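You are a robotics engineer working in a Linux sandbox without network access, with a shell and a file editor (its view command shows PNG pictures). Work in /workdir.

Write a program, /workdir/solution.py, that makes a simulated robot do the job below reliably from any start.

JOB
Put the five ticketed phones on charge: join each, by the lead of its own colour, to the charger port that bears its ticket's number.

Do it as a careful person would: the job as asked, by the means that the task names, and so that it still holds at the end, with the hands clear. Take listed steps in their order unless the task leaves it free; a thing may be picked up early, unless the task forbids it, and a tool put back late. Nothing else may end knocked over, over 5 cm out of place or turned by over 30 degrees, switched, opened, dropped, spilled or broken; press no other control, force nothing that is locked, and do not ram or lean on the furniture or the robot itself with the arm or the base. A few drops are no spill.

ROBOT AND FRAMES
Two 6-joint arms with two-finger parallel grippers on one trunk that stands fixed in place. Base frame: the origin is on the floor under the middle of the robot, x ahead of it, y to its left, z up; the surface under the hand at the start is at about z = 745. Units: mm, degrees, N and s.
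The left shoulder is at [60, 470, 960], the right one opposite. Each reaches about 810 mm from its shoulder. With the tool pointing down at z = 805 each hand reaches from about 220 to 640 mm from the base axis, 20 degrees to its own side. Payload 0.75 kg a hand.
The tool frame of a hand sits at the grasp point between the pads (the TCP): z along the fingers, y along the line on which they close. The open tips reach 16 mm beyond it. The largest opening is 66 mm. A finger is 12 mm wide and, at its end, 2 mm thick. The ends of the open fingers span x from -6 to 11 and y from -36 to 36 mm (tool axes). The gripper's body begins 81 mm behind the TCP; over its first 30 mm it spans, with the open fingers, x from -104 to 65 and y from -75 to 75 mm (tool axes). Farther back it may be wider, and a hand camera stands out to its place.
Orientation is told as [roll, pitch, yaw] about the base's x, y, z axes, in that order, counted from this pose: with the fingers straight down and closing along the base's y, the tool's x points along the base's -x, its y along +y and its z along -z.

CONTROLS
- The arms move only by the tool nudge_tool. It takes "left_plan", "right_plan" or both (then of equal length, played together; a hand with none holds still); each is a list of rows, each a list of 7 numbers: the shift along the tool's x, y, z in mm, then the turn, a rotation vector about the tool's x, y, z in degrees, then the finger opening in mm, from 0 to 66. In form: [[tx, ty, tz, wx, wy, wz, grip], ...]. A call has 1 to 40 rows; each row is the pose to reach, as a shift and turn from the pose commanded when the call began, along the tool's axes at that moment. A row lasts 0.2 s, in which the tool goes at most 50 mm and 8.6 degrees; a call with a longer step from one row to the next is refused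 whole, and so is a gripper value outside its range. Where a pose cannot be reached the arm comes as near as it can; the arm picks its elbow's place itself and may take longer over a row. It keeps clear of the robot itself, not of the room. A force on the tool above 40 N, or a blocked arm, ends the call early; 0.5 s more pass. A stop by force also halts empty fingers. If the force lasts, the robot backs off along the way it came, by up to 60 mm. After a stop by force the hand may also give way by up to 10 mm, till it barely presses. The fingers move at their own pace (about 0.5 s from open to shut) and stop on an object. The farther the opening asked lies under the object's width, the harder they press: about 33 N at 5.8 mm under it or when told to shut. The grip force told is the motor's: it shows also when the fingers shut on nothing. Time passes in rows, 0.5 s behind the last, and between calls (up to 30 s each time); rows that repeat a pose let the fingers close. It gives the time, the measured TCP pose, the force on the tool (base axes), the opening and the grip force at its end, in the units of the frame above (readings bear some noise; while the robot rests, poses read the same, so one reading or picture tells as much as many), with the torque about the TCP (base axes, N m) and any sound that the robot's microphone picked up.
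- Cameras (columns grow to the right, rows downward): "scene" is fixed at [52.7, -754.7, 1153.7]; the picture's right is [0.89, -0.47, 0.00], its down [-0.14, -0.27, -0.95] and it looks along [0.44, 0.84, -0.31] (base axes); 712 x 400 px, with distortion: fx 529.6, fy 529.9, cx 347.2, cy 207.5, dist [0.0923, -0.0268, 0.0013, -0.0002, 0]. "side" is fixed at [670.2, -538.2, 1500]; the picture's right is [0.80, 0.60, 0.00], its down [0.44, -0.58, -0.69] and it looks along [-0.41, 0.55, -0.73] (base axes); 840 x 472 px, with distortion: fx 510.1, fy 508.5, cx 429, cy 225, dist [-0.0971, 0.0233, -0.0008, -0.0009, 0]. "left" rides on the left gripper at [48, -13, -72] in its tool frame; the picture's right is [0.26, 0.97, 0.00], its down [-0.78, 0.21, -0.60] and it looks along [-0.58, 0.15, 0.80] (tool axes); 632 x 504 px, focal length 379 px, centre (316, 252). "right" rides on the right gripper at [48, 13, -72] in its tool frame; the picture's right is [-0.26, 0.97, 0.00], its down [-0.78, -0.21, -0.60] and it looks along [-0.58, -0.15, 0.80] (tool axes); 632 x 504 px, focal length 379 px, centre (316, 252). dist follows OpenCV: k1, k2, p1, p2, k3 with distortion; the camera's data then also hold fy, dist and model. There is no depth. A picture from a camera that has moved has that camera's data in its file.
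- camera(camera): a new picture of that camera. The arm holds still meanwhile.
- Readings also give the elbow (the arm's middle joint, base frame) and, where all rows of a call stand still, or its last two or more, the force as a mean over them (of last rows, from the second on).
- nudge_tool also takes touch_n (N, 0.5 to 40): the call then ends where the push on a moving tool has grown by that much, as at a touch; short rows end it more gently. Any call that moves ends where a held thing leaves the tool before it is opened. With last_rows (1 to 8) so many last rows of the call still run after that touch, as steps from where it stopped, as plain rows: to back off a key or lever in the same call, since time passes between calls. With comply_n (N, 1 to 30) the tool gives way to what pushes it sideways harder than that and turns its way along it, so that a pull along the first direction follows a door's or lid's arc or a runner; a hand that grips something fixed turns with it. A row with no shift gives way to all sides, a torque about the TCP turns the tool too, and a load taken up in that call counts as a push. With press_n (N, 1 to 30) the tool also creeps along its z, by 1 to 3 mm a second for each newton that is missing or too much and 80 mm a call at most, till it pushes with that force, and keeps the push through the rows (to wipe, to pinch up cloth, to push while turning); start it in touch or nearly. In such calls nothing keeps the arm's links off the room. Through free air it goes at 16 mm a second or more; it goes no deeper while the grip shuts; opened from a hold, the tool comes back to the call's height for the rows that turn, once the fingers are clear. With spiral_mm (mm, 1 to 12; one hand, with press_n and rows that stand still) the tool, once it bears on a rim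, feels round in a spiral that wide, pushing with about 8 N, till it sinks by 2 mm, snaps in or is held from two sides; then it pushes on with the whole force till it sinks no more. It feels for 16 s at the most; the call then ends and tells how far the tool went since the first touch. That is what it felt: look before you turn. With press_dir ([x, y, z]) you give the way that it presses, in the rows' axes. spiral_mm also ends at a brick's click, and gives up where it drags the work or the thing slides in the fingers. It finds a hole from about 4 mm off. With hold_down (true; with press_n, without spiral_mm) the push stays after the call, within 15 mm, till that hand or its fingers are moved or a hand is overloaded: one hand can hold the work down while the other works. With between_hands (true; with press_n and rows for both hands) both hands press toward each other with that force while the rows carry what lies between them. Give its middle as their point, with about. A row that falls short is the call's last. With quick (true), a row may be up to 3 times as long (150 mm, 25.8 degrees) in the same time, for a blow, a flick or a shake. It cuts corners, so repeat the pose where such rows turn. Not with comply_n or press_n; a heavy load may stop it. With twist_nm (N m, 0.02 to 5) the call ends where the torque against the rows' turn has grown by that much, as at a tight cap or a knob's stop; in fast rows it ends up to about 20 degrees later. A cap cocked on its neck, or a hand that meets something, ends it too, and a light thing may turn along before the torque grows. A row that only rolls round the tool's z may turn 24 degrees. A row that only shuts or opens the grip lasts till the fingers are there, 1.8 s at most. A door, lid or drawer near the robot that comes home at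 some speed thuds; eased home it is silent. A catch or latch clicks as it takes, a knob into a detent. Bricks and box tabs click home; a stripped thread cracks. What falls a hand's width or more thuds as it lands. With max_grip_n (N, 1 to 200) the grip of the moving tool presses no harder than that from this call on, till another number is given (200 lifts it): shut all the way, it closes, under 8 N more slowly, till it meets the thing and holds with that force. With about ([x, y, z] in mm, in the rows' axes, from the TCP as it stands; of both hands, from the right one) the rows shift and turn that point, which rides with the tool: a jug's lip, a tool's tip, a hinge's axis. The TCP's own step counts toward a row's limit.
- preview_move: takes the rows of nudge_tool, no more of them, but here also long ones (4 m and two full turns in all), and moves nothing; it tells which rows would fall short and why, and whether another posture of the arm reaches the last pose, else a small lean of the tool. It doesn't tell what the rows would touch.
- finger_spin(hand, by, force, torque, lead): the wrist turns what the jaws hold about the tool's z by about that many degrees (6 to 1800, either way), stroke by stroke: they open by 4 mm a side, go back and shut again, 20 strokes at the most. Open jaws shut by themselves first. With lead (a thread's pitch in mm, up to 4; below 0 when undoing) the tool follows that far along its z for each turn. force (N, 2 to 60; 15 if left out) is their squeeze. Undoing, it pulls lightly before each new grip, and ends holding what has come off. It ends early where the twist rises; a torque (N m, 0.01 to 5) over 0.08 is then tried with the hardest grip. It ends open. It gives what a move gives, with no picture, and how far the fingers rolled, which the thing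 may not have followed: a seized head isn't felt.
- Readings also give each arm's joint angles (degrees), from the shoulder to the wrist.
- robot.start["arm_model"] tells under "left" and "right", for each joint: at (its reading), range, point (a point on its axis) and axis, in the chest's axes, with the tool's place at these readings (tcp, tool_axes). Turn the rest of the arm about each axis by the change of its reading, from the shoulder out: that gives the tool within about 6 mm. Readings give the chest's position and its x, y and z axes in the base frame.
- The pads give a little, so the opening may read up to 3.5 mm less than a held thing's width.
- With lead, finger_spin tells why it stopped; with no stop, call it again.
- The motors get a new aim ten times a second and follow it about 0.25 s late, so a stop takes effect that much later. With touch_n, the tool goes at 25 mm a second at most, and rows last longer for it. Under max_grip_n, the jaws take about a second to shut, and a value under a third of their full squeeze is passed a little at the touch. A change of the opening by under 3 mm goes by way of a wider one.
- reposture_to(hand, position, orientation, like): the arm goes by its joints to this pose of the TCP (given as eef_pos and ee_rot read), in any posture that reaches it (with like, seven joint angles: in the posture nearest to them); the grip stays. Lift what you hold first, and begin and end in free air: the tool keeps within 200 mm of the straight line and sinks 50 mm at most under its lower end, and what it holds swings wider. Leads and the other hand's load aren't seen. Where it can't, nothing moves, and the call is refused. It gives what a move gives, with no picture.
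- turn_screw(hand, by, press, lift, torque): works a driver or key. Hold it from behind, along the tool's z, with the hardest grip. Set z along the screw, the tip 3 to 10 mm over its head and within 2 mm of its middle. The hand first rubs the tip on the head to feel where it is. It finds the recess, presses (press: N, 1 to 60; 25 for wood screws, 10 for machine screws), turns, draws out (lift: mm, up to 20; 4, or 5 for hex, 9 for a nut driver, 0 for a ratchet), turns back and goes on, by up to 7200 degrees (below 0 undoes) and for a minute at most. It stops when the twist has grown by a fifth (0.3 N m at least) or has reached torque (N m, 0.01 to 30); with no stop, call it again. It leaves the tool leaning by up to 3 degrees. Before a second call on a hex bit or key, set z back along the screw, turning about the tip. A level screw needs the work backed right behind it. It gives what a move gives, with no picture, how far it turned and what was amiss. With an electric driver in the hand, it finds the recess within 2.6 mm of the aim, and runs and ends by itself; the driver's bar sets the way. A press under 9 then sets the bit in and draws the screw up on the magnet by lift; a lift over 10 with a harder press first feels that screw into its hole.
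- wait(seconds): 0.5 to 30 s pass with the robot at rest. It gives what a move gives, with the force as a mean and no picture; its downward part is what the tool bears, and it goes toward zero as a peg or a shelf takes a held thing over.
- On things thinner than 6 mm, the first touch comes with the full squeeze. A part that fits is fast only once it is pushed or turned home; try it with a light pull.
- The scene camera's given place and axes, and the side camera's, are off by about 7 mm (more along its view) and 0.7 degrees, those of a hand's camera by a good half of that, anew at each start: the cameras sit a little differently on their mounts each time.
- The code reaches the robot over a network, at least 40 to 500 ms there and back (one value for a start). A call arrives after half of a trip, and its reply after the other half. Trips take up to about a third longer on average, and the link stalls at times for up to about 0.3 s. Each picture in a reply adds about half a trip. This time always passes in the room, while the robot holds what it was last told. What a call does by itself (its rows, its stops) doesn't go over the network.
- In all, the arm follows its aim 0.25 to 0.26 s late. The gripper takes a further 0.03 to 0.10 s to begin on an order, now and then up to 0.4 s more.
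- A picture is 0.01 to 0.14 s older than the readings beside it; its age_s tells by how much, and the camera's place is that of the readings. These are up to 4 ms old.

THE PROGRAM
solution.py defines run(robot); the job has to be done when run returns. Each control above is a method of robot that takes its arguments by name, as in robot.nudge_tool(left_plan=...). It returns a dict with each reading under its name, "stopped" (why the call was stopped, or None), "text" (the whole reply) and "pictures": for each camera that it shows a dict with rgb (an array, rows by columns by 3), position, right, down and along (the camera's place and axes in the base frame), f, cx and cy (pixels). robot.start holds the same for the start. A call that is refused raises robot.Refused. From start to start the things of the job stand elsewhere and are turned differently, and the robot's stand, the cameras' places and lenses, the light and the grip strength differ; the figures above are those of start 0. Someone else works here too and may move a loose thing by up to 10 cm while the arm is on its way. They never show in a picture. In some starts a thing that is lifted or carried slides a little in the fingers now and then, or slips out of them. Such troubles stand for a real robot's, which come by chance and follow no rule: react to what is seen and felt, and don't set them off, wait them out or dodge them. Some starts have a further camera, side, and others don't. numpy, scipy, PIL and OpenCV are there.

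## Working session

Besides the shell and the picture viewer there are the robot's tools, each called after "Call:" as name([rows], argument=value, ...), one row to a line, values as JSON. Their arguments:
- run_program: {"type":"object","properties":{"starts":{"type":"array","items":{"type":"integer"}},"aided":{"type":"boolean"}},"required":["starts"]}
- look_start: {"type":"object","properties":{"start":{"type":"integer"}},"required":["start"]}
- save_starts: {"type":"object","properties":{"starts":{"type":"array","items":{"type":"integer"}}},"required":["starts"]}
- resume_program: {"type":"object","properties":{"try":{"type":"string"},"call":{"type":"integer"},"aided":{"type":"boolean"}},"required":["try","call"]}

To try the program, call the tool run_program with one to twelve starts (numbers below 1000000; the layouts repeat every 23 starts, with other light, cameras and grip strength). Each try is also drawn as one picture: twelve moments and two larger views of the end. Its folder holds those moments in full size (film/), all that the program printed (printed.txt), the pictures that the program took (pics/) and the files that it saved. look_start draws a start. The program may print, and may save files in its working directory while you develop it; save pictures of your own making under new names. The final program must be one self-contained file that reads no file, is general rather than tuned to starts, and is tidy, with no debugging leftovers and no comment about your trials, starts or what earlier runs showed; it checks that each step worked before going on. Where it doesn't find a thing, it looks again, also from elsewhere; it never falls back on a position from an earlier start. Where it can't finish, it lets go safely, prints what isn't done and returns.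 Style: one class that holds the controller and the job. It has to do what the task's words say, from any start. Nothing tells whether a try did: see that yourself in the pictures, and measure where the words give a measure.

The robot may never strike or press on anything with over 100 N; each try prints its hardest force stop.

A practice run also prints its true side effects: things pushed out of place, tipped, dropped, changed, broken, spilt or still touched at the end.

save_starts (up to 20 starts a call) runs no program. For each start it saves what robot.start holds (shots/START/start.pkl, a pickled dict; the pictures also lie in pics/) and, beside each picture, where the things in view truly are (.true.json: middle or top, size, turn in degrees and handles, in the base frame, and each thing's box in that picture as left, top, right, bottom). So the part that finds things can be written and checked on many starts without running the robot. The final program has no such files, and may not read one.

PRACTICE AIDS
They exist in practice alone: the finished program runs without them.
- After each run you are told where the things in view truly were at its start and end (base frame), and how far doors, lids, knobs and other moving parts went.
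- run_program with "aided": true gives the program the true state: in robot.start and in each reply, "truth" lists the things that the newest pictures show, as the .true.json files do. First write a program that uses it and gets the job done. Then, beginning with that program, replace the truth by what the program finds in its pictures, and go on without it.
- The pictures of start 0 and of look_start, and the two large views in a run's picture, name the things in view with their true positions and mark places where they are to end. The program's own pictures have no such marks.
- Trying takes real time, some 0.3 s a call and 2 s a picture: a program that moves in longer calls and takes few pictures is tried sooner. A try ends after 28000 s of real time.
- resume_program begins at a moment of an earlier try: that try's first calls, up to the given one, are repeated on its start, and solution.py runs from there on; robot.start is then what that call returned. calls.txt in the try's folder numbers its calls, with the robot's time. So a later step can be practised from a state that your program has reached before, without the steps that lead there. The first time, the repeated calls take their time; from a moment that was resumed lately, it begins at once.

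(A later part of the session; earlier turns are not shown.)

```bash
cd /workdir && cat src/b_arm.py src/c_sight.py
```

```text
class ChargingJob:
    """The controller of both arms, their sight, and the job."""

    def __init__(self, robot):
        self.robot = robot
        self.arms = [self.new_arm("left", 1), self.new_arm("right", -1)]
        self.random = np.random.default_rng(0)
        self.leads, self.plugs, self.snapped = [], [], False
        self.table = np.full(MAP_SHAPE, UNSEEN, np.uint8)

    # ------------------------------------------------------------------ the arms

    def new_arm(self, name, side):
        start = self.robot.start
        model, chest = start["arm_model"][name], frame(shift=start["chest position"])
        chest[:3, :3] = Rotation.from_matrix(np.transpose(start["chest axes"])).as_matrix()
        home = frame(shift=model["tcp"])
        home[:3, :3] = Rotation.from_matrix(np.transpose(model["tool_axes"])).as_matrix()
        state = np.zeros(len(FIRST_SPREAD))
        state[RACK] = 525, 80, 745, 0
        arm = SimpleNamespace(
            name=name, side=side, home=chest @ home, rest=np.array(model["at"])[JOINTS] * DEG,
            axes=unit(np.array(model["axis"])[JOINTS]) @ chest[:3, :3].T,
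            pivots=carry(chest, np.array(model["point"])[JOINTS]), limits=np.array(model["range"])[JOINTS].T * DEG,
            state=state, covariance=np.diag(FIRST_SPREAD ** 2), white=None, held=None, grip=66.0,
            parked=False, located=False)
        arm.mount = inverse(arm.home) @ self.camera_reading(start["pictures"][name])
        arm.joints = arm.last_seen = arm.rest
        self.take_readings(arm, start)
        arm.command = arm.joints + self.softness(arm, arm.joints)[0]
        return arm

    @staticmethod
    def camera_reading(picture):
        pose = frame(shift=picture["position"])
        pose[:3, :3] = Rotation.from_matrix(np.transpose([picture[k] for k in ("right", "down", "along")])).as_matrix()
        return pose

    @staticmethod
    def forward(arm, joints):
        """The tool's pose in the base frame, and how it turns and shifts with each joint."""
        pose, axes, pivots = np.eye(4), [], []
        for axis, pivot, angle in zip(arm.axes, arm.pivots, joints - arm.rest):
            axes.append(pose[:3, :3] @ axis)
            pivots.append(carry(pose, pivot))
            turn = frame(axis * angle)
            turn[:3, 3] = pivot - turn[:3, :3] @ pivot
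            pose = pose @ turn
        pose = pose @ arm.home
        return pose, np.c_[axes, np.cross(axes, pose[:3, 3] - pivots)].T

    def backward(self, arm, goal, joints):
        """The joint angles near the given ones that put the tool at a pose in the base frame, and the miss."""
        weights = np.array([200, 200, 200, 1, 1, 1])
        for _ in range(40):
            pose, jacobian = self.forward(arm, joints)
            miss = np.r_[twist(goal @ inverse(pose))[:3], goal[:3, 3] - pose[:3, 3]] * weights
            if np.abs(miss).max() < 0.01:
                break
            jacobian = jacobian * weights[:, None]
            step = np.linalg.solve(jacobian.T @ jacobian + 20 * np.eye(6), jacobian.T @ miss)
            joints = joints + step / max(1, np.abs(step).max() / 0.3)
        return joints, np.linalg.norm(miss)

    def take_readings(self, arm, reply):
        reading = hand_pose(reply[arm.name + "_eef_pos"], *reply[arm.name + "_ee_rot"])
        arm.joints = self.backward(arm, reading, np.array(reply[arm.name + "_joint angles"])[JOINTS] * DEG)[0]
        arm.width = reply[arm.name + "_gripper_width"]
        arm.force, arm.torque = np.array(reply[arm.name + "_wrist_force"]), np.array(reply[arm.name + "_torque"])

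    def tool(self, arm, state=None):
        """Where the tool truly is."""
        state = arm.state if state is None else state
        rack = frame((0, 0, state[RACK][3]), state[RACK][:3])
        return nudged(inverse(rack) @ self.forward(arm, arm.joints + state[OFFSETS])[0], state[SLACK])

    def mount(self, arm, state=None):
        """Where the camera truly sits on the tool."""
        return nudged(arm.mount, (arm.state if state is None else state)[MOUNT])

    def camera(self, arm, state=None):
        return self.tool(arm, state) @ self.mount(arm, state)

    def joints_for(self, arm, pose, near):
        """The joint readings at which the tool truly has a pose, or None if it is out of reach."""
        rack, offsets = frame((0, 0, arm.state[RACK][3]), arm.state[RACK][:3]), arm.state[OFFSETS]
        goal = rack @ pose @ inverse(nudged(np.eye(4), arm.state[SLACK]))
        joints, miss = self.backward(arm, goal, near + offsets)
        joints = joints - offsets
        inside = np.all((joints > arm.limits[0] + 1.5 * DEG) & (joints < arm.limits[1] - 1.5 * DEG))
        return joints if miss < 0.5 and inside else None

    def route(self, arm, goals, stride, start=None):
        """Joint readings along straight lines through the goals, or None if they leave the arm's reach."""
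        here, joints = start or (self.tool(arm), arm.joints)
        path = []
        for goal in goals:
            change = twist(inverse(here) @ goal)
            count = int(max(np.linalg.norm(change[3:]) / stride, np.linalg.norm(change[:3]) / (6 * DEG))) + 1
            for part in np.arange(1, count + 1) / count:
                joints = self.joints_for(arm, nudged(here, change * part), joints)
                if joints is None:
                    return None
                path.append(joints)
            here = goal
        return path

    def softness(self, arm, joints):
        """The sag and the friction of each joint; the shoulder's grow with the arm's reach."""
        wrist, load = carry(self.forward(arm, joints)[0], (0, 0, -200)), np.ones(6)
        load[1] = np.hypot(*(wrist - arm.pivots[1])[:2]) / 500
        return SAG * load, FRICTION * load

    def move(self, arm, *goals, stride=30.0, grip=None):
        """Takes the tool along straight lines through the goals, and eases it to a halt."""
        path = self.route(arm, goals, stride)
        if path is None:
            raise RuntimeError(f"the {arm.name} hand cannot reach that far")
        if grip is not None:
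            arm.grip = float(grip)
        path.insert(0, arm.joints)
        while np.abs(path[-1] - path[-2])[:3].max() > 0.5 * DEG:
            path.insert(-1, 0.45 * path[-2] + 0.55 * path[-1])
        for piece in np.array_split(path[1:], len(path) // 30 + 1):
            self.follow(arm, piece)

    def follow(self, arm, path):
        """Runs through joint readings; each joint is sent beyond its aim by what its friction swallows."""
        before = reached = arm.joints
        play = arm.command - before - self.softness(arm, before)[0]
        commands, way, run = [arm.command], np.zeros(6), np.zeros(6)
        for aim in path:
            step = np.where(np.abs(aim - reached) > SMALLEST_STEP, aim - reached, 0)
            run = np.where(step * way < 0, 0, run) + np.abs(step)
            reached, way = reached + step, np.where(step != 0, np.sign(step), way)
            sag, friction = self.softness(arm, aim)
            beyond = np.maximum(friction - 0.08 * DEG, way * play) * (FRICTION > 0)
            commands.append(np.where(way != 0, reached + sag + way * beyond, arm.command))
        self.send(arm, commands[1:])
        sag, friction = self.softness(arm, arm.joints)
        went = arm.joints - before
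        play = np.clip(commands[-1] - arm.joints - sag, -friction - 0.4 * DEG, friction + 0.4 * DEG)
        sliding = (run > 0.5 * DEG) | (went * way > 0.1 * DEG)
        arm.command = arm.joints + sag + np.where(sliding & (FRICTION > 0), way * friction, play)

    def send(self, arm, commands):
        """Sends the motors through a list of aims, as rows of shifts and turns."""
        poses = [self.forward(arm, command)[0] for command in (arm.command, *commands)]
        rows = []
        for last, pose in zip(poses, poses[1:]):
            change = twist(inverse(last) @ pose)
            count = int(max(np.linalg.norm(change[3:]) / 49, np.linalg.norm(change[:3]) / (8.4 * DEG))) + 1
            for part in np.arange(1, count + 1) / count:
                row = twist(inverse(poses[0]) @ nudged(last, change * part))
                rows.append([*row[3:].tolist(), *(row[:3] / DEG).tolist(), arm.grip])
        arm.command = commands[-1]
        self.nudge(arm, (rows + rows[-1:])[-40:])

    def leverage(self, arm, point):
        """Where a point that rides with the tool is, and how it shifts with each joint."""
        at, shift = slope(lambda state: carry(self.tool(arm, state), point), arm.state, FIRST_SPREAD * 1e-3)
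        return at, shift[:, OFFSETS]

    def trim(self, arm, point, place):
        """A small step of the three large joints that takes a point, which rides with the tool, to a place."""
        at, shift = self.leverage(arm, point)
        step = np.linalg.solve(shift[:, :3], place - at)
        self.follow(arm, [arm.joints + np.r_[step / max(1, np.abs(step).max() / (3 * DEG)), 0, 0, 0]])

    def nudge(self, arm, rows):
        reply = self.robot.nudge_tool(**{arm.name + "_plan": rows})
        for each in self.arms:
            self.take_readings(each, reply)
        self.snapped = self.snapped or "snap" in reply["text"]
        if reply["stopped"]:
            arm.command = arm.joints + self.softness(arm, arm.joints)[0]
            raise RuntimeError(f"the {arm.name} hand was stopped: {reply['stopped']}")

    def set_grip(self, arm, width):
        arm.grip = float(width)
        self.nudge(arm, [[0, 0, 0, 0, 0, 0, arm.grip]] * 2)

    # ------------------------------------------------------------------ getting about

    def from_base(self, arm, place, **angles):
        return hand_pose(np.subtract(place, arm.state[RACK][:3]), **angles)

    def ready_pose(self, arm):
        return self.from_base(arm, (360, 220 * arm.side, 900))

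    def ease(self, arm, *poses):
        """How far (degrees) the wrist stays from lying straight on its way down to the poses; 0 if out of reach."""
        ready = self.ready_pose(arm)
        path = self.route(arm, (raised(poses[0]), *poses), 60, (ready, self.joints_for(arm, ready, arm.rest)))
        return 0 if path is None else max(np.min(path, 0)[4] / DEG, 0)

    def travel(self, arm, goal, grip=None):
        """Goes up, across and down to a pose, with the other hand out of the way."""
        self.park(self.arms[arm is self.arms[0]])
        arm.parked = False
        ways = [raised(self.tool(arm)), raised(goal), goal]
        path = self.route(arm, ways, 60)
        if path is None or np.min(path, 0)[4] < 5 * DEG:
            ways.insert(1, self.ready_pose(arm))
        self.move(arm, *ways, stride=20 if arm.held else 35, grip=grip)

    def park(self, arm):
        if not arm.parked:
            self.move(arm, raised(self.tool(arm)), self.from_base(arm, (320, 370 * arm.side, 960)), stride=40)
            arm.parked = True

    # ------------------------------------------------------------------ sight

    def new_view(self, arm, picture):
        """A picture with the table's grey made white, split into channels and classes of colour."""
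        rgb = cv2.GaussianBlur(np.asarray(picture["rgb"], np.float32), (0, 0), 0.7)
        if arm.white is None:
            high, low = rgb.max(2), rgb.min(2)
            arm.white = np.median(rgb[(high > 70) & (high < 240) & (low > 0.78 * high)], 0)
        rgb /= arm.white
        hue, saturation, high = cv2.split(cv2.cvtColor(rgb, cv2.COLOR_RGB2HSV))
        chroma = saturation * high
        classes = np.full(hue.shape, OTHER, np.uint8)
        classes[(saturation < 0.15) & (high > 0.55)] = GREY
        classes[(np.abs(hue - 30) < 8) & (saturation > 0.25) & (saturation < 0.62) & (high > 0.25)] = WOOD
        brownish = (hue > 13) & (hue < 60) & ((hue < 38) | (saturation < 0.5))
        classes[(saturation > 0.3) & (high > 0.3) & ~brownish] = PAINT
        classes[(high < 0.5) & (chroma < 0.09)] = DARK
        view = SimpleNamespace(focal=picture["f"], centre=np.array([picture["cx"], picture["cy"]]), hue=hue,
                               channels=[high - chroma, high, (rgb[..., 0] - rgb[..., 2]) * 1.5, chroma, None],
                               classes=classes, size=np.array(hue.shape[::-1]))
        view.covered = self.finger_mask(arm, view)
        return view

    def finger_mask(self, arm, view):
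        """The pixels that the hand itself, or the plug in it, takes up."""
        hulls = [(FINGER_HULL + (0, arm.width / 2, 0)) * (1, side, 1) for side in (-1, 1)]
        hulls = [np.int32(project(view, self.mount(arm), hull)) for hull in hulls]
        mask = cv2.morphologyEx(np.uint8(view.classes == DARK), cv2.MORPH_OPEN, np.ones((25, 25)))
        mask[:max(hull[0, 1] for hull in hulls) + 15] = 0
        for hull in hulls:
            cv2.fillConvexPoly(mask, cv2.convexHull(hull), 1)
        mask = cv2.dilate(mask, np.ones((5, 5)))
        if arm.held:
            (length, width, height), nose = arm.held.size.body, arm.held.size.nose
            for box in (corners((-length - 40, 0), width, height), corners((0, nose[0]), *nose[1:])):
                fill(mask, view, self.mount(arm), carry(arm.held.in_hand, box), 1)
        return mask

    def look(self, arm):
        """Takes a picture, and corrects the arm's estimate by what it shows of the rack."""
        picture = self.robot.camera(camera=arm.name)["pictures"][arm.name]
        arm.joints = self.backward(arm, self.camera_reading(picture) @ inverse(arm.mount), arm.joints)[0]
        view = self.new_view(arm, picture)
        self.age_estimate(arm)
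        view.rack_points = self.sight_rack(arm, view)
        view.camera = self.camera(arm)
        return view

    def age_estimate(self, arm):
        """The slack of the joints is the less known, the farther they have moved."""
        kept = np.ones(len(arm.state))
        kept[SLACK] = 0.97 * np.exp(-np.linalg.norm(arm.joints - arm.last_seen) / (70 * DEG))
        arm.state, arm.last_seen = arm.state * kept, arm.joints
        arm.covariance = arm.covariance * np.outer(kept, kept) + np.diag((1 - kept ** 2) * FIRST_SPREAD ** 2)

    @staticmethod
    def match_edges(view, camera, edges, reach, masked=True):
        """Seeks each edge point across its edge; gives the points, where they were found and the edges' normals."""
        outward = unit(np.cross(edges.tangent, edges.point - camera[:3, 3]))
        outward *= -np.sign(np.sum(outward * edges.higher, 1, keepdims=True))
        points = edges.point + outward * edges.radius[:, None]
        pixels = project(view, camera, points)
        normals = unit(project(view, camera, points + edges.tangent) - pixels)[:, ::-1] * (-1, 1)
        normals *= np.sign(np.sum((pixels - project(view, camera, points + outward)) * normals, 1, keepdims=True))
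        shown = edges.shown & np.all((pixels > 4) & (pixels < view.size - 5), 1)
        shown &= (points - camera[:3, 3]) @ camera[:3, 2] > 20
        offsets = np.arange(-reach - 1.5, reach + 1.6, 0.5)
        lines = pixels[:, None] + offsets[:, None] * normals[:, None]
        profiles = np.zeros(lines.shape[:2])
        for channel in set(edges.channel):
            profiles[edges.channel == channel] = sample(view.channels[channel], lines[edges.channel == channel])
        rise, offsets = profiles[:, 4:] - profiles[:, :-4], offsets[3:-3]
        best = np.argmax(rise[:, 1:-1] * (1 - 0.4 * (offsets / reach) ** 2), 1)
        left, peak, right = (rise[np.arange(len(rise)), best + k] for k in range(3))
        fraction = np.clip(0.5 * (left - right) / np.minimum(left - 2 * peak + right, -1e-6), -1, 1)
        hits = pixels + (offsets[best] + 0.5 * fraction)[:, None] * normals
        if masked:
            shown &= ~sample(view.covered, hits[:, None] + np.array([[-2], [0], [2]]) * normals[:, None]).any(1)
        found = shown & (peak > 0.07) & (peak >= np.maximum(left, right))
        return points[found], hits[found], normals[found], shown.sum()

    def fit_edges(self, view, camera_at, edges_from, prior, covariance, guess, reaches, masked=True):
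        """Finds the parameters at which a model's edges lie on those of the picture."""
        information, spread = np.linalg.inv(covariance), np.sqrt(np.diag(covariance))
        result = SimpleNamespace(value=prior, covariance=covariance, agreeing=0, share=0.0)
        for reach in reaches:
            camera = camera_at(guess)
            points, hits, normals, shown = self.match_edges(view, camera, edges_from(camera[:3, 3]), reach, masked)
            if len(points) < 8:
                return result
            for _ in range(2):
                misses, jacobian = slope(lambda value: np.sum((project(view, camera_at(value), points) - hits) * normals, 1),
                                         guess, spread * 1e-3)
                scale = 0.5 * reach
                weighted = jacobian.T / (1 + (misses / scale) ** 2) ** 2 / scale ** 2
                system = weighted @ jacobian + information
                guess = guess - np.linalg.solve(system, weighted @ misses + information @ (guess - prior))
        agreeing = np.sum(np.abs(misses) < 1.2)
        return SimpleNamespace(value=guess, covariance=np.linalg.inv(system), agreeing=agreeing, share=agreeing / shown)

    def sight_fingers(self, arm):
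        """Finds where the camera sits on the hand, from the outline of the open fingers."""
        view = self.new_view(arm, self.robot.start["pictures"][arm.name])
        view.channels[HIGH] = np.minimum(view.channels[HIGH], 1.0)
        edges, smooth = finger_edges(arm.width), cv2.GaussianBlur(np.minimum(view.channels[HIGH], 0.6), (0, 0), 2)
        shifts = np.array(list(itertools.product(range(-14, 15), range(-14, 15), range(-12, 13, 3))), float)
        points = edges.point - (shifts @ arm.mount[:3, :3].T)[:, None]
        across = unit(np.cross(edges.tangent, edges.point - arm.mount[:3, 3]))
        across *= np.sign(np.sum(across * edges.higher, 1, keepdims=True))
        contrast = sum(side * sample(smooth, project(view, arm.mount, points + side * across), 0.4) for side in (-1, 1))
        guess = arm.state.copy()
        guess[MOUNT][3:] = shifts[contrast.sum(1).argmax()]
        fit = self.fit_edges(view, lambda state: self.mount(arm, state), lambda eye: edges,
                             arm.state, arm.covariance, guess, (8, 5, 3, 2, 1.5), masked=False)
        if fit.share > 0.4:
            arm.state, arm.covariance = fit.value, fit.covariance
        return fit

    def sight_rack(self, arm, view):
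        """Corrects the estimate by the rack's edges; gives the number of edge points that agree with it."""
        camera = self.camera(arm)
        _, jacobian = slope(lambda state: twist(inverse(camera) @ self.camera(arm, state)), arm.state, FIRST_SPREAD * 1e-3)
        doubt = jacobian @ arm.covariance @ jacobian.T
        distance = np.hypot(camera[0, 3], camera[2, 3] - HOLE_HEIGHT)
        blur = view.focal * np.sqrt(np.trace(doubt[:3, :3]) + np.trace(doubt[3:, 3:]) / distance ** 2)
        guess, needed, taken = arm.state, 12, {plug.hole for plug in self.plugs if plug.seated}
        if blur > 15:
            guess = guess + arm.covariance @ jacobian.T @ np.linalg.solve(doubt, self.seek_rack(view, camera, doubt))
            needed = 80
        reaches = [reach for reach in (10, 7, 4, 3, 2, 2) if reach < max(4 * blur, 5)]
        fit = self.fit_edges(view, lambda state: self.camera(arm, state), lambda eye: rack_edges(eye, taken),
                             arm.state, arm.covariance, guess, reaches)
        if fit.agreeing < needed or fit.share < 0.45:
            return 0
        arm.state, arm.covariance = fit.value, fit.covariance
        return fit.agreeing

    def seek_rack(self, view, camera, doubt):
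        """The change of the camera's pose at which the rack's colours best match the picture."""
        points, kinds = rack_patches()
        local = carry(inverse(camera), points)
        scores = [cv2.GaussianBlur(np.float32((view.classes == kind) * 2.0 - 0.7) * (1 - view.covered), (0, 0), 2)
                  for kind in range(OTHER)]
        changes = self.random.multivariate_normal(np.zeros(6), doubt, 12000)
        for scatter in (0.3, 0.2, 0.12, 0.07, 0.04, 0.02, 0):
            seen = (local - changes[:, None, 3:]) @ Rotation.from_rotvec(changes[:, :3]).as_matrix()
            pixels = project(view, np.eye(4), seen)
            score = sum(sample(image, pixels[:, kinds == kind]).sum(1) for kind, image in enumerate(scores))
            score -= np.sum(changes @ np.linalg.inv(doubt) * changes, 1)
            best = changes[np.argsort(-score)[:60]]
            spread = np.cov(best.T) * 0.2 + np.diag([0.05] * 3 + [20] * 3) ** 2 * scatter ** 2
            changes = np.r_[best, best.repeat(40, 0) + self.random.multivariate_normal(np.zeros(6), spread, 2400)]
        return best[0]
```

```bash
cd /workdir && cat src/d_things.py
```

```text
    # ------------------------------------------------------------------ tickets and plugs

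    @staticmethod
    def patch(view, middle, half, shape):
        """The pixels of a level rectangle, or None if the picture does not show all of it."""
        x, y = np.meshgrid(*(np.linspace(h, -h, count) for h, count in zip(half, shape)), indexing="ij")
        pixels = project(view, view.camera, np.dstack([x, y, 0 * x]) + middle)
        hidden = sample(view.covered, pixels, 1).any()
        return None if hidden or blocked(view.camera[:3, 3], np.array([middle], float), *CHARGER)[0] else pixels

    def read_tickets(self, views):
        """Pairs each phone with the port whose label looks like its ticket's number; False if one is not seen well."""
        def clearest(middle, half, shape):
            seen = [(view, self.patch(view, middle, half, shape)) for view in views if view.rack_points]
            seen = [(view, pixels) for view, pixels in seen if pixels is not None]
            return max(seen, key=lambda pair: np.prod(np.ptp(pair[1], axis=(0, 1))), default=None)

        tickets = [clearest((35.5, y, 47), (16, 12), (33, 25)) for y in BAYS]
        labels = [clearest((17.7, y, 70), (16.6, 13.1), (39, 31)) for y in PORTS]
        cases = [clearest((9, y, 47), (4, 15), (5, 15)) for y in BAYS]
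        if any(seen is None for seen in tickets + labels + cases):
            return False
        tickets, labels = ([sample(view.channels[HIGH], pixels) for view, pixels in seen] for seen in (tickets, labels))
        likeness = np.array([[cv2.matchTemplate(label, ticket, cv2.TM_CCOEFF_NORMED).max() for label in labels]
                             for ticket in tickets])
        bays, ports = linear_sum_assignment(-likeness)
        if likeness[bays, ports].min() < 0.7:
            return False
        for number, (port, (view, pixels)) in enumerate(zip(ports, cases)):
            hues = sample(view.hue, np.round(pixels)) * DEG
            lead = SimpleNamespace(number=number, hue=np.arctan2(np.median(np.sin(hues)), np.median(np.cos(hues))))
            large, small = (SimpleNamespace(lead=lead, size=PLUGS[kind], kind=kind, hole=hole, seated=False, setbacks=0,
                                            pose=frame(shift=(-100, hole, 0)))
                            for kind, hole in (("large", PORTS[port]), ("small", BAYS[number])))
            large.partner, small.partner = small, large
            self.leads.append(lead)
            self.plugs += [large, small]
        return True

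    @staticmethod
    def tint(view, lead, strictness=2):
        """How strongly each pixel shows a lead's colour; without strictness, blurred edges stay where they are."""
        away = view.hue * np.float32(DEG) - np.float32(lead.hue)
        likeness = np.cos(away) - strictness * np.abs(np.sin(away))
        return 3 * view.channels[CHROMA] * (np.maximum(likeness, 0) if strictness else likeness)

    def chart(self, view):
        """Draws what a picture shows of the table into the map."""
        labels = np.full(view.hue.shape, FREE, np.uint8)
        for lead in self.leads:
            labels[self.tint(view, lead) > 0.67 * (view.channels[HIGH] + 0.2)] = lead.number
        labels[view.covered > 0] = UNSEEN
        view.labels = labels.copy()
        for plug in self.plugs:
            if plug.seated:
                box = carry(seat_of(plug), list(itertools.product((-28, 0), (-10, 10), (-5, 5))))
                if ((box - view.camera[:3, 3]) @ view.camera[:3, 2]).min() > 20:
                    cv2.fillConvexPoly(labels, cv2.convexHull(np.int32(project(view, view.camera, box))), UNSEEN)
        points = np.dstack([*(np.indices(MAP_SHAPE) + MAP_CORNER[:, None, None]), np.full(MAP_SHAPE, 4.0)])
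        view.table = sample(labels, project(view, view.camera, points), UNSEEN)
        rays = points - view.camera[:3, 3]
        distance = np.linalg.norm(rays, axis=2)
        view.table[(distance > 450) | (-rays[..., 2] < 0.42 * distance) | (rays @ view.camera[:3, 2] < 20)] = UNSEEN
        self.table = np.where(view.table == UNSEEN, self.table, view.table)
        view.plugs = {}

    def plugs_in(self, view, lead):
        """The plugs of a lead that lie on the table in a picture: their kind, pose and how sure it is."""
        if lead.number in view.plugs:
            return view.plugs[lead.number]
        found = view.plugs[lead.number] = []
        evidence = np.float32(view.table == lead.number) - np.float32(view.table == FREE)
        bulk = cv2.GaussianBlur(np.maximum(evidence, 0), (0, 0), 4.5) - cv2.blur(np.maximum(evidence, 0), (61, 61))
        evidence = cv2.GaussianBlur(evidence, (0, 0), 0.8)
        view.channels[TINT] = self.tint(view, lead)
        for _ in range(6):
            cell = np.unravel_index(bulk.argmax(), MAP_SHAPE)
            if bulk[cell] < 0.36:
                break
            best = max((self.fit_lying_plug(view, evidence, cell + MAP_CORNER, kind) for kind in PLUGS),
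                       key=lambda fit: fit.quality)
            cv2.circle(bulk, np.int32(cell[::-1]), 11, 0, -1)
            if best.quality > 0.6:
                cv2.line(bulk, *np.int32(cells(carry(best.pose, [(-3, 0, 0), (-24, 0, 0)]))), 0, 18)
                found.append(best)
        found.sort(key=lambda fit: -fit.quality)
        found[:] = [fit for rank, fit in enumerate(found)
                    if all(np.linalg.norm(middle_of(fit.pose) - middle_of(other.pose)) > 12 for other in found[:rank])]
        return found

    def spot_plug(self, view, plug):
        """The best fit for a plug among those that lie wholly in the picture, or None."""
        def whole(fit):
            rim = carry(fit.pose, list(itertools.product((-30, -12, 4), (-9, 0, 9), (0,))))
            return np.mean(sample(view.table, cells(rim)[None], UNSEEN) == UNSEEN) < 0.3

        fits = [fit for fit in self.plugs_in(view, plug.lead) if fit.kind == plug.kind and whole(fit)]
        return max(fits, key=lambda fit: fit.quality - np.linalg.norm((fit.pose - plug.pose)[:2, 3]) / 1500, default=None)

    def fit_lying_plug(self, view, evidence, near, kind):
        size = PLUGS[kind]
        points, outward, weights = plug_stencil(size)
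        ray = np.r_[near, 4] - view.camera[:3, 3]
        smear = ray[:2] / ray[2] * (size.body[2] / 2 - 0.5)
        shifts = np.array(list(itertools.product(np.arange(-12, 12.1, 1.5), repeat=2))) + near
        turns = np.arange(0, 360, 7.5) * DEG
        turnings = np.array([frame((0, 0, turn))[:2, :2].T for turn in turns])
        turned = points @ turnings + np.sign(outward @ turnings @ smear)[..., None] * smear
        scores = sample(evidence, cells(turned[:, None] + shifts[:, None]).reshape(-1, len(points), 2)) @ weights
        turn, shift = divmod(scores.argmax(), len(shifts))
        guess = frame((0, 0, turns[turn]), (*shifts[shift], size.body[2] / 2)) @ frame(shift=(size.body[0] / 2, 0, 0))
        if scores.max() < 0.45:
            return SimpleNamespace(kind=kind, pose=guess, quality=0)
        scale = view.focal / np.linalg.norm(ray)
        reaches = np.maximum(np.array([3, 2, 1.2, 0.8, 0.6]) * scale, 2)
        fit = self.fit_edges(view, lambda change: inverse(nudged(guess, change)) @ view.camera,
                             lambda eye: plug_edges(eye, size), np.zeros(6),
                             np.diag([3 * DEG, 3 * DEG, 10 * DEG, 4, 4, 1.5]) ** 2, np.zeros(6), reaches)
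        return SimpleNamespace(kind=kind, pose=nudged(guess, fit.value), quality=(scores.max() + fit.share) / 2,
                               share=fit.share, score=scores.max(), agreeing=fit.agreeing)

    def sight_held_plug(self, arm, view):
        """Finds how the plug sits between the fingers; False if it is not seen there."""
        plug, middle, best = arm.held, frame(shift=(-12, 0, 0)), None
        spread = np.diag([5 * DEG, 12 * DEG, 2 * DEG, 5, 0.4, 4]) ** 2

        def placed(change):
            return nudged(plug.in_hand @ middle, change) @ inverse(middle)

        def fitted(guess, reaches):
            return self.fit_edges(view, lambda change: inverse(placed(change)) @ self.mount(arm),
                                  lambda eye: plug_edges(eye, plug.size, placed(guess)), np.zeros(6), spread, guess,
                                  reaches, masked=False)

        view.channels[TINT] = self.tint(view, plug.lead)
        for roll, pitch, along, up in HELD_GUESSES:
            fit = fitted(np.array([roll * DEG, pitch * DEG, 0, along, 0, up]), (12, 8, 5, 3))
            if best is None or fit.agreeing > best.agreeing:
                best = fit
            if best.share > 0.72:
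                break
        if best.share < 0.5:
            return False
        view.channels[TINT] = self.tint(view, plug.lead, 0)
        plug.in_hand, plug.fit = placed(fitted(best.value, (2, 2, 2)).value), best
        return True

    def sight_seated_plug(self, view, plug):
        """How far a plug is seen to stand out of its hole, or None if it is not seen there."""
        view.channels[TINT] = self.tint(view, plug.lead)
        fit = self.fit_edges(view, lambda change: inverse(nudged(seat_of(plug), change)) @ view.camera,
                             lambda eye: plug_edges(eye, plug.size), np.zeros(6),
                             np.diag([2 * DEG, 3 * DEG, 3 * DEG, 3, 1.5, 0.5]) ** 2, np.zeros(6), (10, 7, 4, 3, 2))
        plug.fit = fit
        return -fit.value[3] if fit.share > 0.35 else None
```

```bash
cd /workdir && cat src/e_job.py
```

```text
    # ------------------------------------------------------------------ looking about

    def survey(self):
        """Finds the rack with both hands, reads the tickets and notes where the plugs lie."""
        views = []
        for arm in self.arms:
            self.sight_fingers(arm)
        for aside in ((0, 0, 0), (-40, 50, 40), (20, -30, -30)):
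            for arm in self.arms:
                seen = []
                for place, pitch in (((400, 130, 960), -25), ((380, 20, 930), -10), ((400, 260, 930), -15)):
                    self.travel(arm, self.from_base(arm, np.add(place, aside) * (1, arm.side, 1), pitch=pitch))
                    seen.append(self.look(arm))
                for y in (0, 150, 260) if arm.side > 0 else (-175, -290, -360):
                    goal = hand_pose(np.add((-160, y, 150), aside), pitch=-5)
                    if any(view.rack_points for view in seen) and self.ease(arm, goal):
                        self.travel(arm, goal)
                        seen.append(self.look(arm))
                arm.located = arm.located or sum(view.rack_points > 0 for view in seen) >= 3
                views += [view for view in seen if view.rack_points]
            if all(arm.located for arm in self.arms) and self.read_tickets(views):
                break
        else:
            raise RuntimeError("the charger and the tickets could not be made out")
        for view in views:
            self.chart(view)
        for plug in self.plugs:
            fits = [fit for view in views if (fit := self.spot_plug(view, plug))]
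            support = [sum(other.quality for other in fits if np.linalg.norm((other.pose - fit.pose)[:2, 3]) < 10)
                       for fit in fits]
            if fits:
                plug.pose = fits[np.argmax(support)].pose

    def look_down(self, place, arms):
        """Looks down on a place of the table with the first hand that gets there, and notes the plugs in sight."""
        for aside, arm in itertools.product((0, 45, 90), arms):
            goal = hand_pose((min(place[0] - 16, -55), place[1] + aside * arm.side, 125))
            if self.ease(arm, goal) > 10:
                self.travel(arm, goal, grip=66)
                view = self.look(arm)
                self.chart(view)
                view.found = []
                for plug in self.plugs:
                    if not plug.seated and (fit := self.spot_plug(view, plug)):
                        plug.pose = fit.pose
                        view.found.append(plug.hole)
                return view
        return None

    def nearer_arms(self, y):
        """Both arms; first the one on whose side a place lies."""
        return sorted(self.arms, key=lambda arm: -arm.side * (y + arm.state[RACK][1]))

    def find(self, plug):
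        """A picture from above with the plug near its middle; looks all over the table if need be."""
        last = middle_of(plug.pose)[:2]
        others = sorted(itertools.product((-70, -170, -270), range(-450, 451, 150)), key=lambda place: np.hypot(*(place - last)))
        if plug.partner.seated:
            others = [place for place in others if abs(place[1] - plug.partner.hole) < 500]
        for place in [last, *others]:
            for _ in range(2):
                between = abs(place[1] + self.arms[0].state[RACK][1]) < 60
                view = self.look_down(place, self.nearer_arms(plug.hole if between else place[1]))
                if view is None or plug.hole not in view.found:
                    break
                if np.hypot(*(middle_of(plug.pose)[:2] - place)) < 50:
                    return view
                place = middle_of(plug.pose)[:2]
        raise RuntimeError("the plug was not found")

    # ------------------------------------------------------------------ planning

    def next_plug(self, loose):
        """The plug to take first, so that as few plugs as can be come to lie under other leads."""
        def hindrance(plug, waiting):
            def end(other):
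                return other.pose[1, 3] if other.hole in waiting else other.hole

            x, y = middle_of(plug.pose)[:2]
            cost = max(0, abs(plug.hole - end(plug.partner)) - 300) / 60
            for other in self.plugs:
                if other.hole not in waiting and other.lead is not plug.lead:
                    low, high = sorted((other.hole, end(other.partner)))
                    cost += (low - 15 < y < high + 15) * (1 if other.partner.hole in waiting else 0.5)
                    cost += 2 * (abs(other.hole - y) < 40 and x > -85)
            return cost

        @functools.cache
        def best(waiting):
            return min(((hindrance(plug, waiting) + best(waiting - {plug.hole})[0], plug)
                        for plug in loose if plug.hole in waiting), key=lambda pair: pair[0], default=(0, None))

        return best(frozenset(plug.hole for plug in loose))[1]

    def clutter(self, view, plug, behind, opening):
        """How much of the room that the open fingers need is taken up by other things than the plug."""
        length, width, height = plug.size.body
        others = np.uint8(view.labels < FREE)
        body = carry(plug.pose, list(itertools.product((-length - 12, 1), (-width / 2 - 1, width / 2 + 1), (-height / 2, height / 2))))
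        own = cv2.fillConvexPoly(np.zeros_like(others), cv2.convexHull(np.int32(project(view, view.camera, body))), 1)
        others[(own > 0) & (view.labels == plug.lead.number)] = 0
        x, y = np.meshgrid(np.arange(-8, 8.1) - behind, np.arange(-opening / 2 - 3, opening / 2 + 3.1))
        points = carry(plug.pose, np.dstack([x, y, 0 * x]))
        return sample(others, project(view, view.camera, points)).mean()

    def grips(self, view, plug):
        """Ways to take a lying plug, the best first."""
        found = []
        for behind, spare in itertools.product((12.5, 16, 9.5, 19, 6, 22), (14, 8)):
            opening = plug.size.body[1] + spare
            cost = 40 * self.clutter(view, plug, behind, opening) + abs(behind - 13) / 8 + 0.3 * (spare < 10)
            cost += plug.setbacks * 0.4 * self.random.random()
            for lean, reverse, extra in ((-33, False, 0), (-25, False, 0.2), (-18, False, 0.5), (0, False, 0.6), (0, True, 1.5)):
                found.append(SimpleNamespace(pose=grip_on(plug.size, lean, behind, reverse), opening=opening,
                                             cost=cost + extra, plugs_in=lean < 0 and 9 < behind < 20))
        return sorted(found, key=lambda grip: grip.cost)

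    def plan_leg(self, view, plug):
        """The hand and the grip with which to take a plug, and whether they can plug it in as well."""
        lying, best = frame((0, 0, heading(plug.pose)), plug.pose[:3, 3]), None
        for grip in self.grips(view, plug):
            if best and grip.cost > best.cost:
                break
            for arm in self.arms:
                taking = self.ease(arm, lying @ grip.pose)
                if taking > 8:
                    plugging = grip.plugs_in and self.ease(arm, seat_of(plug, -plug.size.nose[0] - 3) @ grip.pose)
                    cost = grip.cost + max(0, 20 - taking) / 15 + (max(0, 20 - plugging) / 8 if plugging > 8 else 3)
                    cost += 0.2 * (arm is not self.nearer_arms(plug.hole)[0])
                    if best is None or cost < best.cost:
                        best = SimpleNamespace(arm=arm, grip=grip, direct=plugging > 8, cost=cost)
        if best is None:
            raise RuntimeError("no hand reaches the plug")
        return best

    def free_spot(self, arm, plug, held_at, near):
        """A clear place near a given one where this hand can lay the plug down, if can be for the hand that plugs it in."""
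        taker, usual = self.nearer_arms(plug.hole)[0], grip_on(plug.size, -33, 12.5)
        clear = np.uint8((self.table == FREE) | (self.table == plug.lead.number))
        for other in self.plugs:
            if other is not plug:
                pose = seat_of(other) if other.seated else other.pose
                ends = np.int32(cells(carry(pose, [(5, 0, 0), (-55 if other.seated else -30, 0, 0)])))
                cv2.line(clear, *ends, 0, 40 if other.seated else 16)
        room = cv2.distanceTransform(clear, cv2.DIST_L2, 3)
        spots = [frame((0, 0, turn * DEG), (x, near[1] + y, plug.size.body[2] / 2))
                 for x in range(-200, -29, 10) for y in range(-80, 81, 10) for turn in (0, -20, 20, -45, 45, -90, 90)]
        outline = [(x, y, 0) for x in (-32, -22, -12, -2, 6) for y in ((-9, 0, 9) if -25 < x < 0 else (0,))]
        clearances = sample(room, cells([carry(spot, outline) for spot in spots])).min(1)
        costs = [abs(heading(spot)) * 4 + np.hypot(*(spot[:2, 3] - near)) / 25 - min(clearance, 16)
                 for spot, clearance in zip(spots, clearances)]
        fallback = None
        for index in np.argsort(costs)[:500]:
            spot = spots[index]
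            if self.ease(arm, spot @ held_at) > 10:
                fallback = spot if fallback is None else fallback
                doubtful = nudged(spot, (0, 0, taker.side * 12 * DEG, 5, -taker.side * 10, 0))
                if min(self.ease(taker, pose @ usual) for pose in (spot, doubtful)) > 12:
                    return spot
        if fallback is None:
            raise RuntimeError("there is no room to lay the plug down")
        return fallback

    # ------------------------------------------------------------------ handling a plug

    def pick(self, arm, plug, grip):
        """Takes a lying plug and lifts it."""
        def level(pose):
            return frame((0, 0, heading(pose)), pose[:3, 3])

        self.travel(arm, shifted(level(plug.pose) @ grip.pose @ frame(shift=(8, 0, 0)), (0, 0, 30)), grip=grip.opening + 10)
        view = self.look(arm)
        self.chart(view)
        fit = self.spot_plug(view, plug)
        if fit is None or np.linalg.norm(middle_of(fit.pose) - middle_of(plug.pose)) > 10 or fit.pose[:3, 0] @ plug.pose[:3, 0] < 0.95:
            raise RuntimeError("the plug no longer lies where it lay")
        plug.pose = fit.pose
        goal, tips = level(plug.pose) @ grip.pose, np.array([4, 0, 16])
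        self.move(arm, shifted(goal, (0, 0, 11)), stride=8, grip=grip.opening)
        for height, tolerance in ((8, (2, 1.2, 3)), (0, (2, 2, 1))):
            place = carry(goal, tips) + (0, 0, height)
            for _ in range(3):
                miss = (carry(self.tool(arm), tips) - place) @ plug.pose[:3, :3]
                if np.all(np.abs(miss) < tolerance) or arm.force[2] > 6:
                    break
                self.trim(arm, tips, place)
        if (carry(self.tool(arm), tips) - carry(goal, tips))[2] > 3.5:
            raise RuntimeError("the fingers came down on something")
        self.set_grip(arm, 0)
        if abs(arm.width - plug.size.body[1] + 0.7) > 1.5:
            raise RuntimeError("the fingers did not close on the plug alone")
        arm.held, plug.in_hand = plug, inverse(grip.pose)
        here, back = self.tool(arm), -plug.pose[:3, 0] * (1, 1, 0) * (plug.pose[0, 0] > 0)
        self.move(arm, shifted(here, back * 6 + (0, 0, 5)), shifted(here, back * 22 + (0, 0, 14)),
                  shifted(here, back * 25 + (0, 0, 45)), stride=10)

    def check_hold(self, arm):
        """Looks how the plug sits between the fingers."""
        if abs(arm.width - arm.held.size.body[1] + 0.7) > 1.5 or not self.sight_held_plug(arm, self.look(arm)):
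            raise RuntimeError("the plug is not held as it should be")

    def lay_down(self, arm, spot):
        plug = arm.held
        goal = spot @ inverse(plug.in_hand)
        goal = shifted(goal, (0, 0, max(0.5, 2 - carry(goal, FINGERTIP)[:, 2].min())))
        self.travel(arm, shifted(goal, (0, 0, 14)))
        self.move(arm, goal, stride=4)
        plug.pose = spot
        self.let_go(arm)

    def let_go(self, arm, spare=12):
        self.set_grip(arm, min(arm.width + spare, 66))
        arm.held, here = None, self.tool(arm)
        self.move(arm, shifted(here, (0, 0, 14) - here[:3, 2] * 8), shifted(here, (0, 0, 25) - here[:3, 2] * 40), stride=10)

    def line_up(self, arm, mouth, gaps):
        """Brings the tip of the plug's nose before a place at the mouth of its hole, in ever shorter steps."""
        plug = arm.held
        for gap in gaps:
            self.move(arm, seat_of(plug, gap) @ inverse(plug.in_hand), stride=6)
            self.check_hold(arm)
        grip = inverse(plug.in_hand)
        if not 0.15 < grip[0, 2] < 0.7 or carry(grip, FINGERTIP)[:, 0].max() > -2:
            raise RuntimeError("the plug has shifted too far in the fingers")
        for _ in range(8):
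            at = carry(self.tool(arm), nose_tip(plug))
            if at[0] > -3.5 and np.abs(at[1:] - mouth).max() < 0.6:
                break
            self.trim(arm, nose_tip(plug), (min(0.5 * at[0], -2), *mouth))

    def feed(self, arm, mouth):
        """Feeds the nose forward in short steps and pushes the harder, the more it is held up; tells how deep it got.

        Each joint is sent beyond its place by what it yields under the push, so that the push stays straight.
        """
        wrist, way, drift = arm.command[3:], np.zeros(3), np.zeros(3)
        push, depth, inside, self.snapped = 0.0, -np.inf, False, False
        for count in range(30):
            at, shift = self.leverage(arm, nose_tip(arm.held))
            if not inside and at[0] > ENTERED:
                inside, mouth = True, at[1:]
            gained, depth = at[0] - depth, at[0]
            if gained < 0.4 and depth > -1.5:
                push += 2.5 if inside else 2
            if self.snapped or push > (PUSH_HOME if inside else PUSH_FEELING) or np.linalg.norm(arm.force) > 30:
                break
            miss = mouth - at[1:]
            if inside:
                miss -= np.clip(miss, -0.4, 0.4)
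            step = np.linalg.solve(shift[:, :3], np.r_[1.0, miss])
            way = np.where(np.abs(step) > SMALLEST_STEP, np.sign(step), way)
            drift += np.linalg.solve(shift[:, :3], np.r_[0, miss]) * 0.8 * (count > 0)
            sag, friction = self.softness(arm, arm.joints)
            command = np.r_[(arm.joints + sag)[:3] + step + drift + way * (friction[:3] - 0.08 * DEG), wrist]
            self.send(arm, [command + push * shift[0] / STIFFNESS])
        slack = np.r_[(arm.joints + self.softness(arm, arm.joints)[0])[:3], wrist]
        self.send(arm, [(arm.command + slack) / 2, slack])
        return depth

    def plug_in(self, arm):
        plug = arm.held
        self.travel(arm, shifted(seat_of(plug, 28) @ inverse(plug.in_hand), (0, 0, 15)))
        gaps = (24, 13)
        for aside in FEELING:
            mouth = np.add((plug.hole, HOLE_HEIGHT), aside)
            self.line_up(arm, mouth, gaps)
            depth = self.feed(arm, mouth)
            if self.snapped or depth > ENTERED:
                plug.seated = True
                return self.let_go(arm, 8 if plug.kind == "large" else 16)
            gaps = (13,)
        raise RuntimeError("the plug did not go into its hole")

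    def advance(self, plug, by_turns=True):
        """Takes a plug into its hole, or else to where the right hand for that can take it."""
        view = self.find(plug)
        leg = self.plan_leg(view, plug)
        arm, taker = leg.arm, self.nearer_arms(plug.hole)[0]
        near = np.array([-110, -arm.state[RACK][1]])
        if arm is taker:
            near[1] += arm.side * np.clip(arm.side * (plug.pose[1, 3] - near[1]), 60, 200)
        goal = (0, plug.hole) if leg.direct else near
        if by_turns and not plug.partner.seated and np.hypot(*(plug.partner.pose[:2, 3] - goal)) > SLACK_SPAN:
            return self.advance(plug.partner, False)
        if not leg.direct:
            self.look_down(near, [arm, taker])
            spot = self.free_spot(arm, plug, leg.grip.pose, near)
        self.pick(arm, plug, leg.grip)
        self.check_hold(arm)
        return self.plug_in(arm) if leg.direct else self.lay_down(arm, spot)

    def recover(self, arm):
        """Brings a hand that was at work back to a safe state, empty and above the table."""
        plug, here = arm.held, self.tool(arm)
        if plug:
            plug.pose = shifted(frame(shift=here[:3, 3]), (0, 0, -here[2, 3]))
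        if plug and arm.width > 5:
            self.move(arm, shifted(here, (-15, 0, 5)), stride=5)
            self.lay_down(arm, self.free_spot(arm, plug, inverse(plug.in_hand), np.array([-110, here[1, 3]])))
        elif here[2, 3] < TRAVEL_HEIGHT - 15:
            self.let_go(arm)
        arm.held = None

    # ------------------------------------------------------------------ the job

    def inspect(self):
        """Looks at every plug that is taken to be in its hole; those that are not seen there count as loose."""
        doubtful = [plug for plug in self.plugs if plug.seated]
        for back, height, pitch in ((-60, 120, -5), (-80, 105, -20)):
            for plug in sorted(doubtful, key=lambda plug: -plug.hole):
                arm = self.nearer_arms(plug.hole)[0]
                goal = hand_pose((back, plug.hole, height), pitch=pitch)
                if any(plug is other for other in doubtful) and self.ease(arm, goal):
                    self.travel(arm, goal, grip=66)
                    view = self.look(arm)
                    for other in [other for other in doubtful if abs(other.hole - plug.hole) < 70]:
                        out = self.sight_seated_plug(view, other)
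                        if out is not None and out < 2.5:
                            doubtful = [each for each in doubtful if each is not other]
        for plug in doubtful:
            plug.seated, plug.pose = False, frame(shift=(-30, plug.hole, 0))
        return not doubtful

    def plug_in_all(self):
        for _ in range(60):
            loose = [plug for plug in self.plugs if not plug.seated and plug.setbacks < MOST_SETBACKS]
            if not loose:
                if self.inspect():
                    return
                continue
            plug = self.next_plug(loose)
            try:
                for _ in range(4):
                    if not plug.seated:
                        self.advance(plug)
            except (RuntimeError, self.robot.Refused) as trouble:
                print(f"Setback with the {plug.kind} plug of the phone in bay {plug.lead.number + 1}: {trouble}")
                plug.setbacks += 1
                for arm in self.arms:
                    self.recover(arm)

    def work(self):
        try:
            self.survey()
            self.plug_in_all()
        except (RuntimeError, self.robot.Refused) as trouble:
            print("Given up:", trouble)
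        for arm in self.arms:
            self.park(arm)
        for plug in self.plugs:
            if not plug.seated:
                print(f"Not done: the {plug.kind} plug of the phone in bay {plug.lead.number + 1} is not plugged in.")
```

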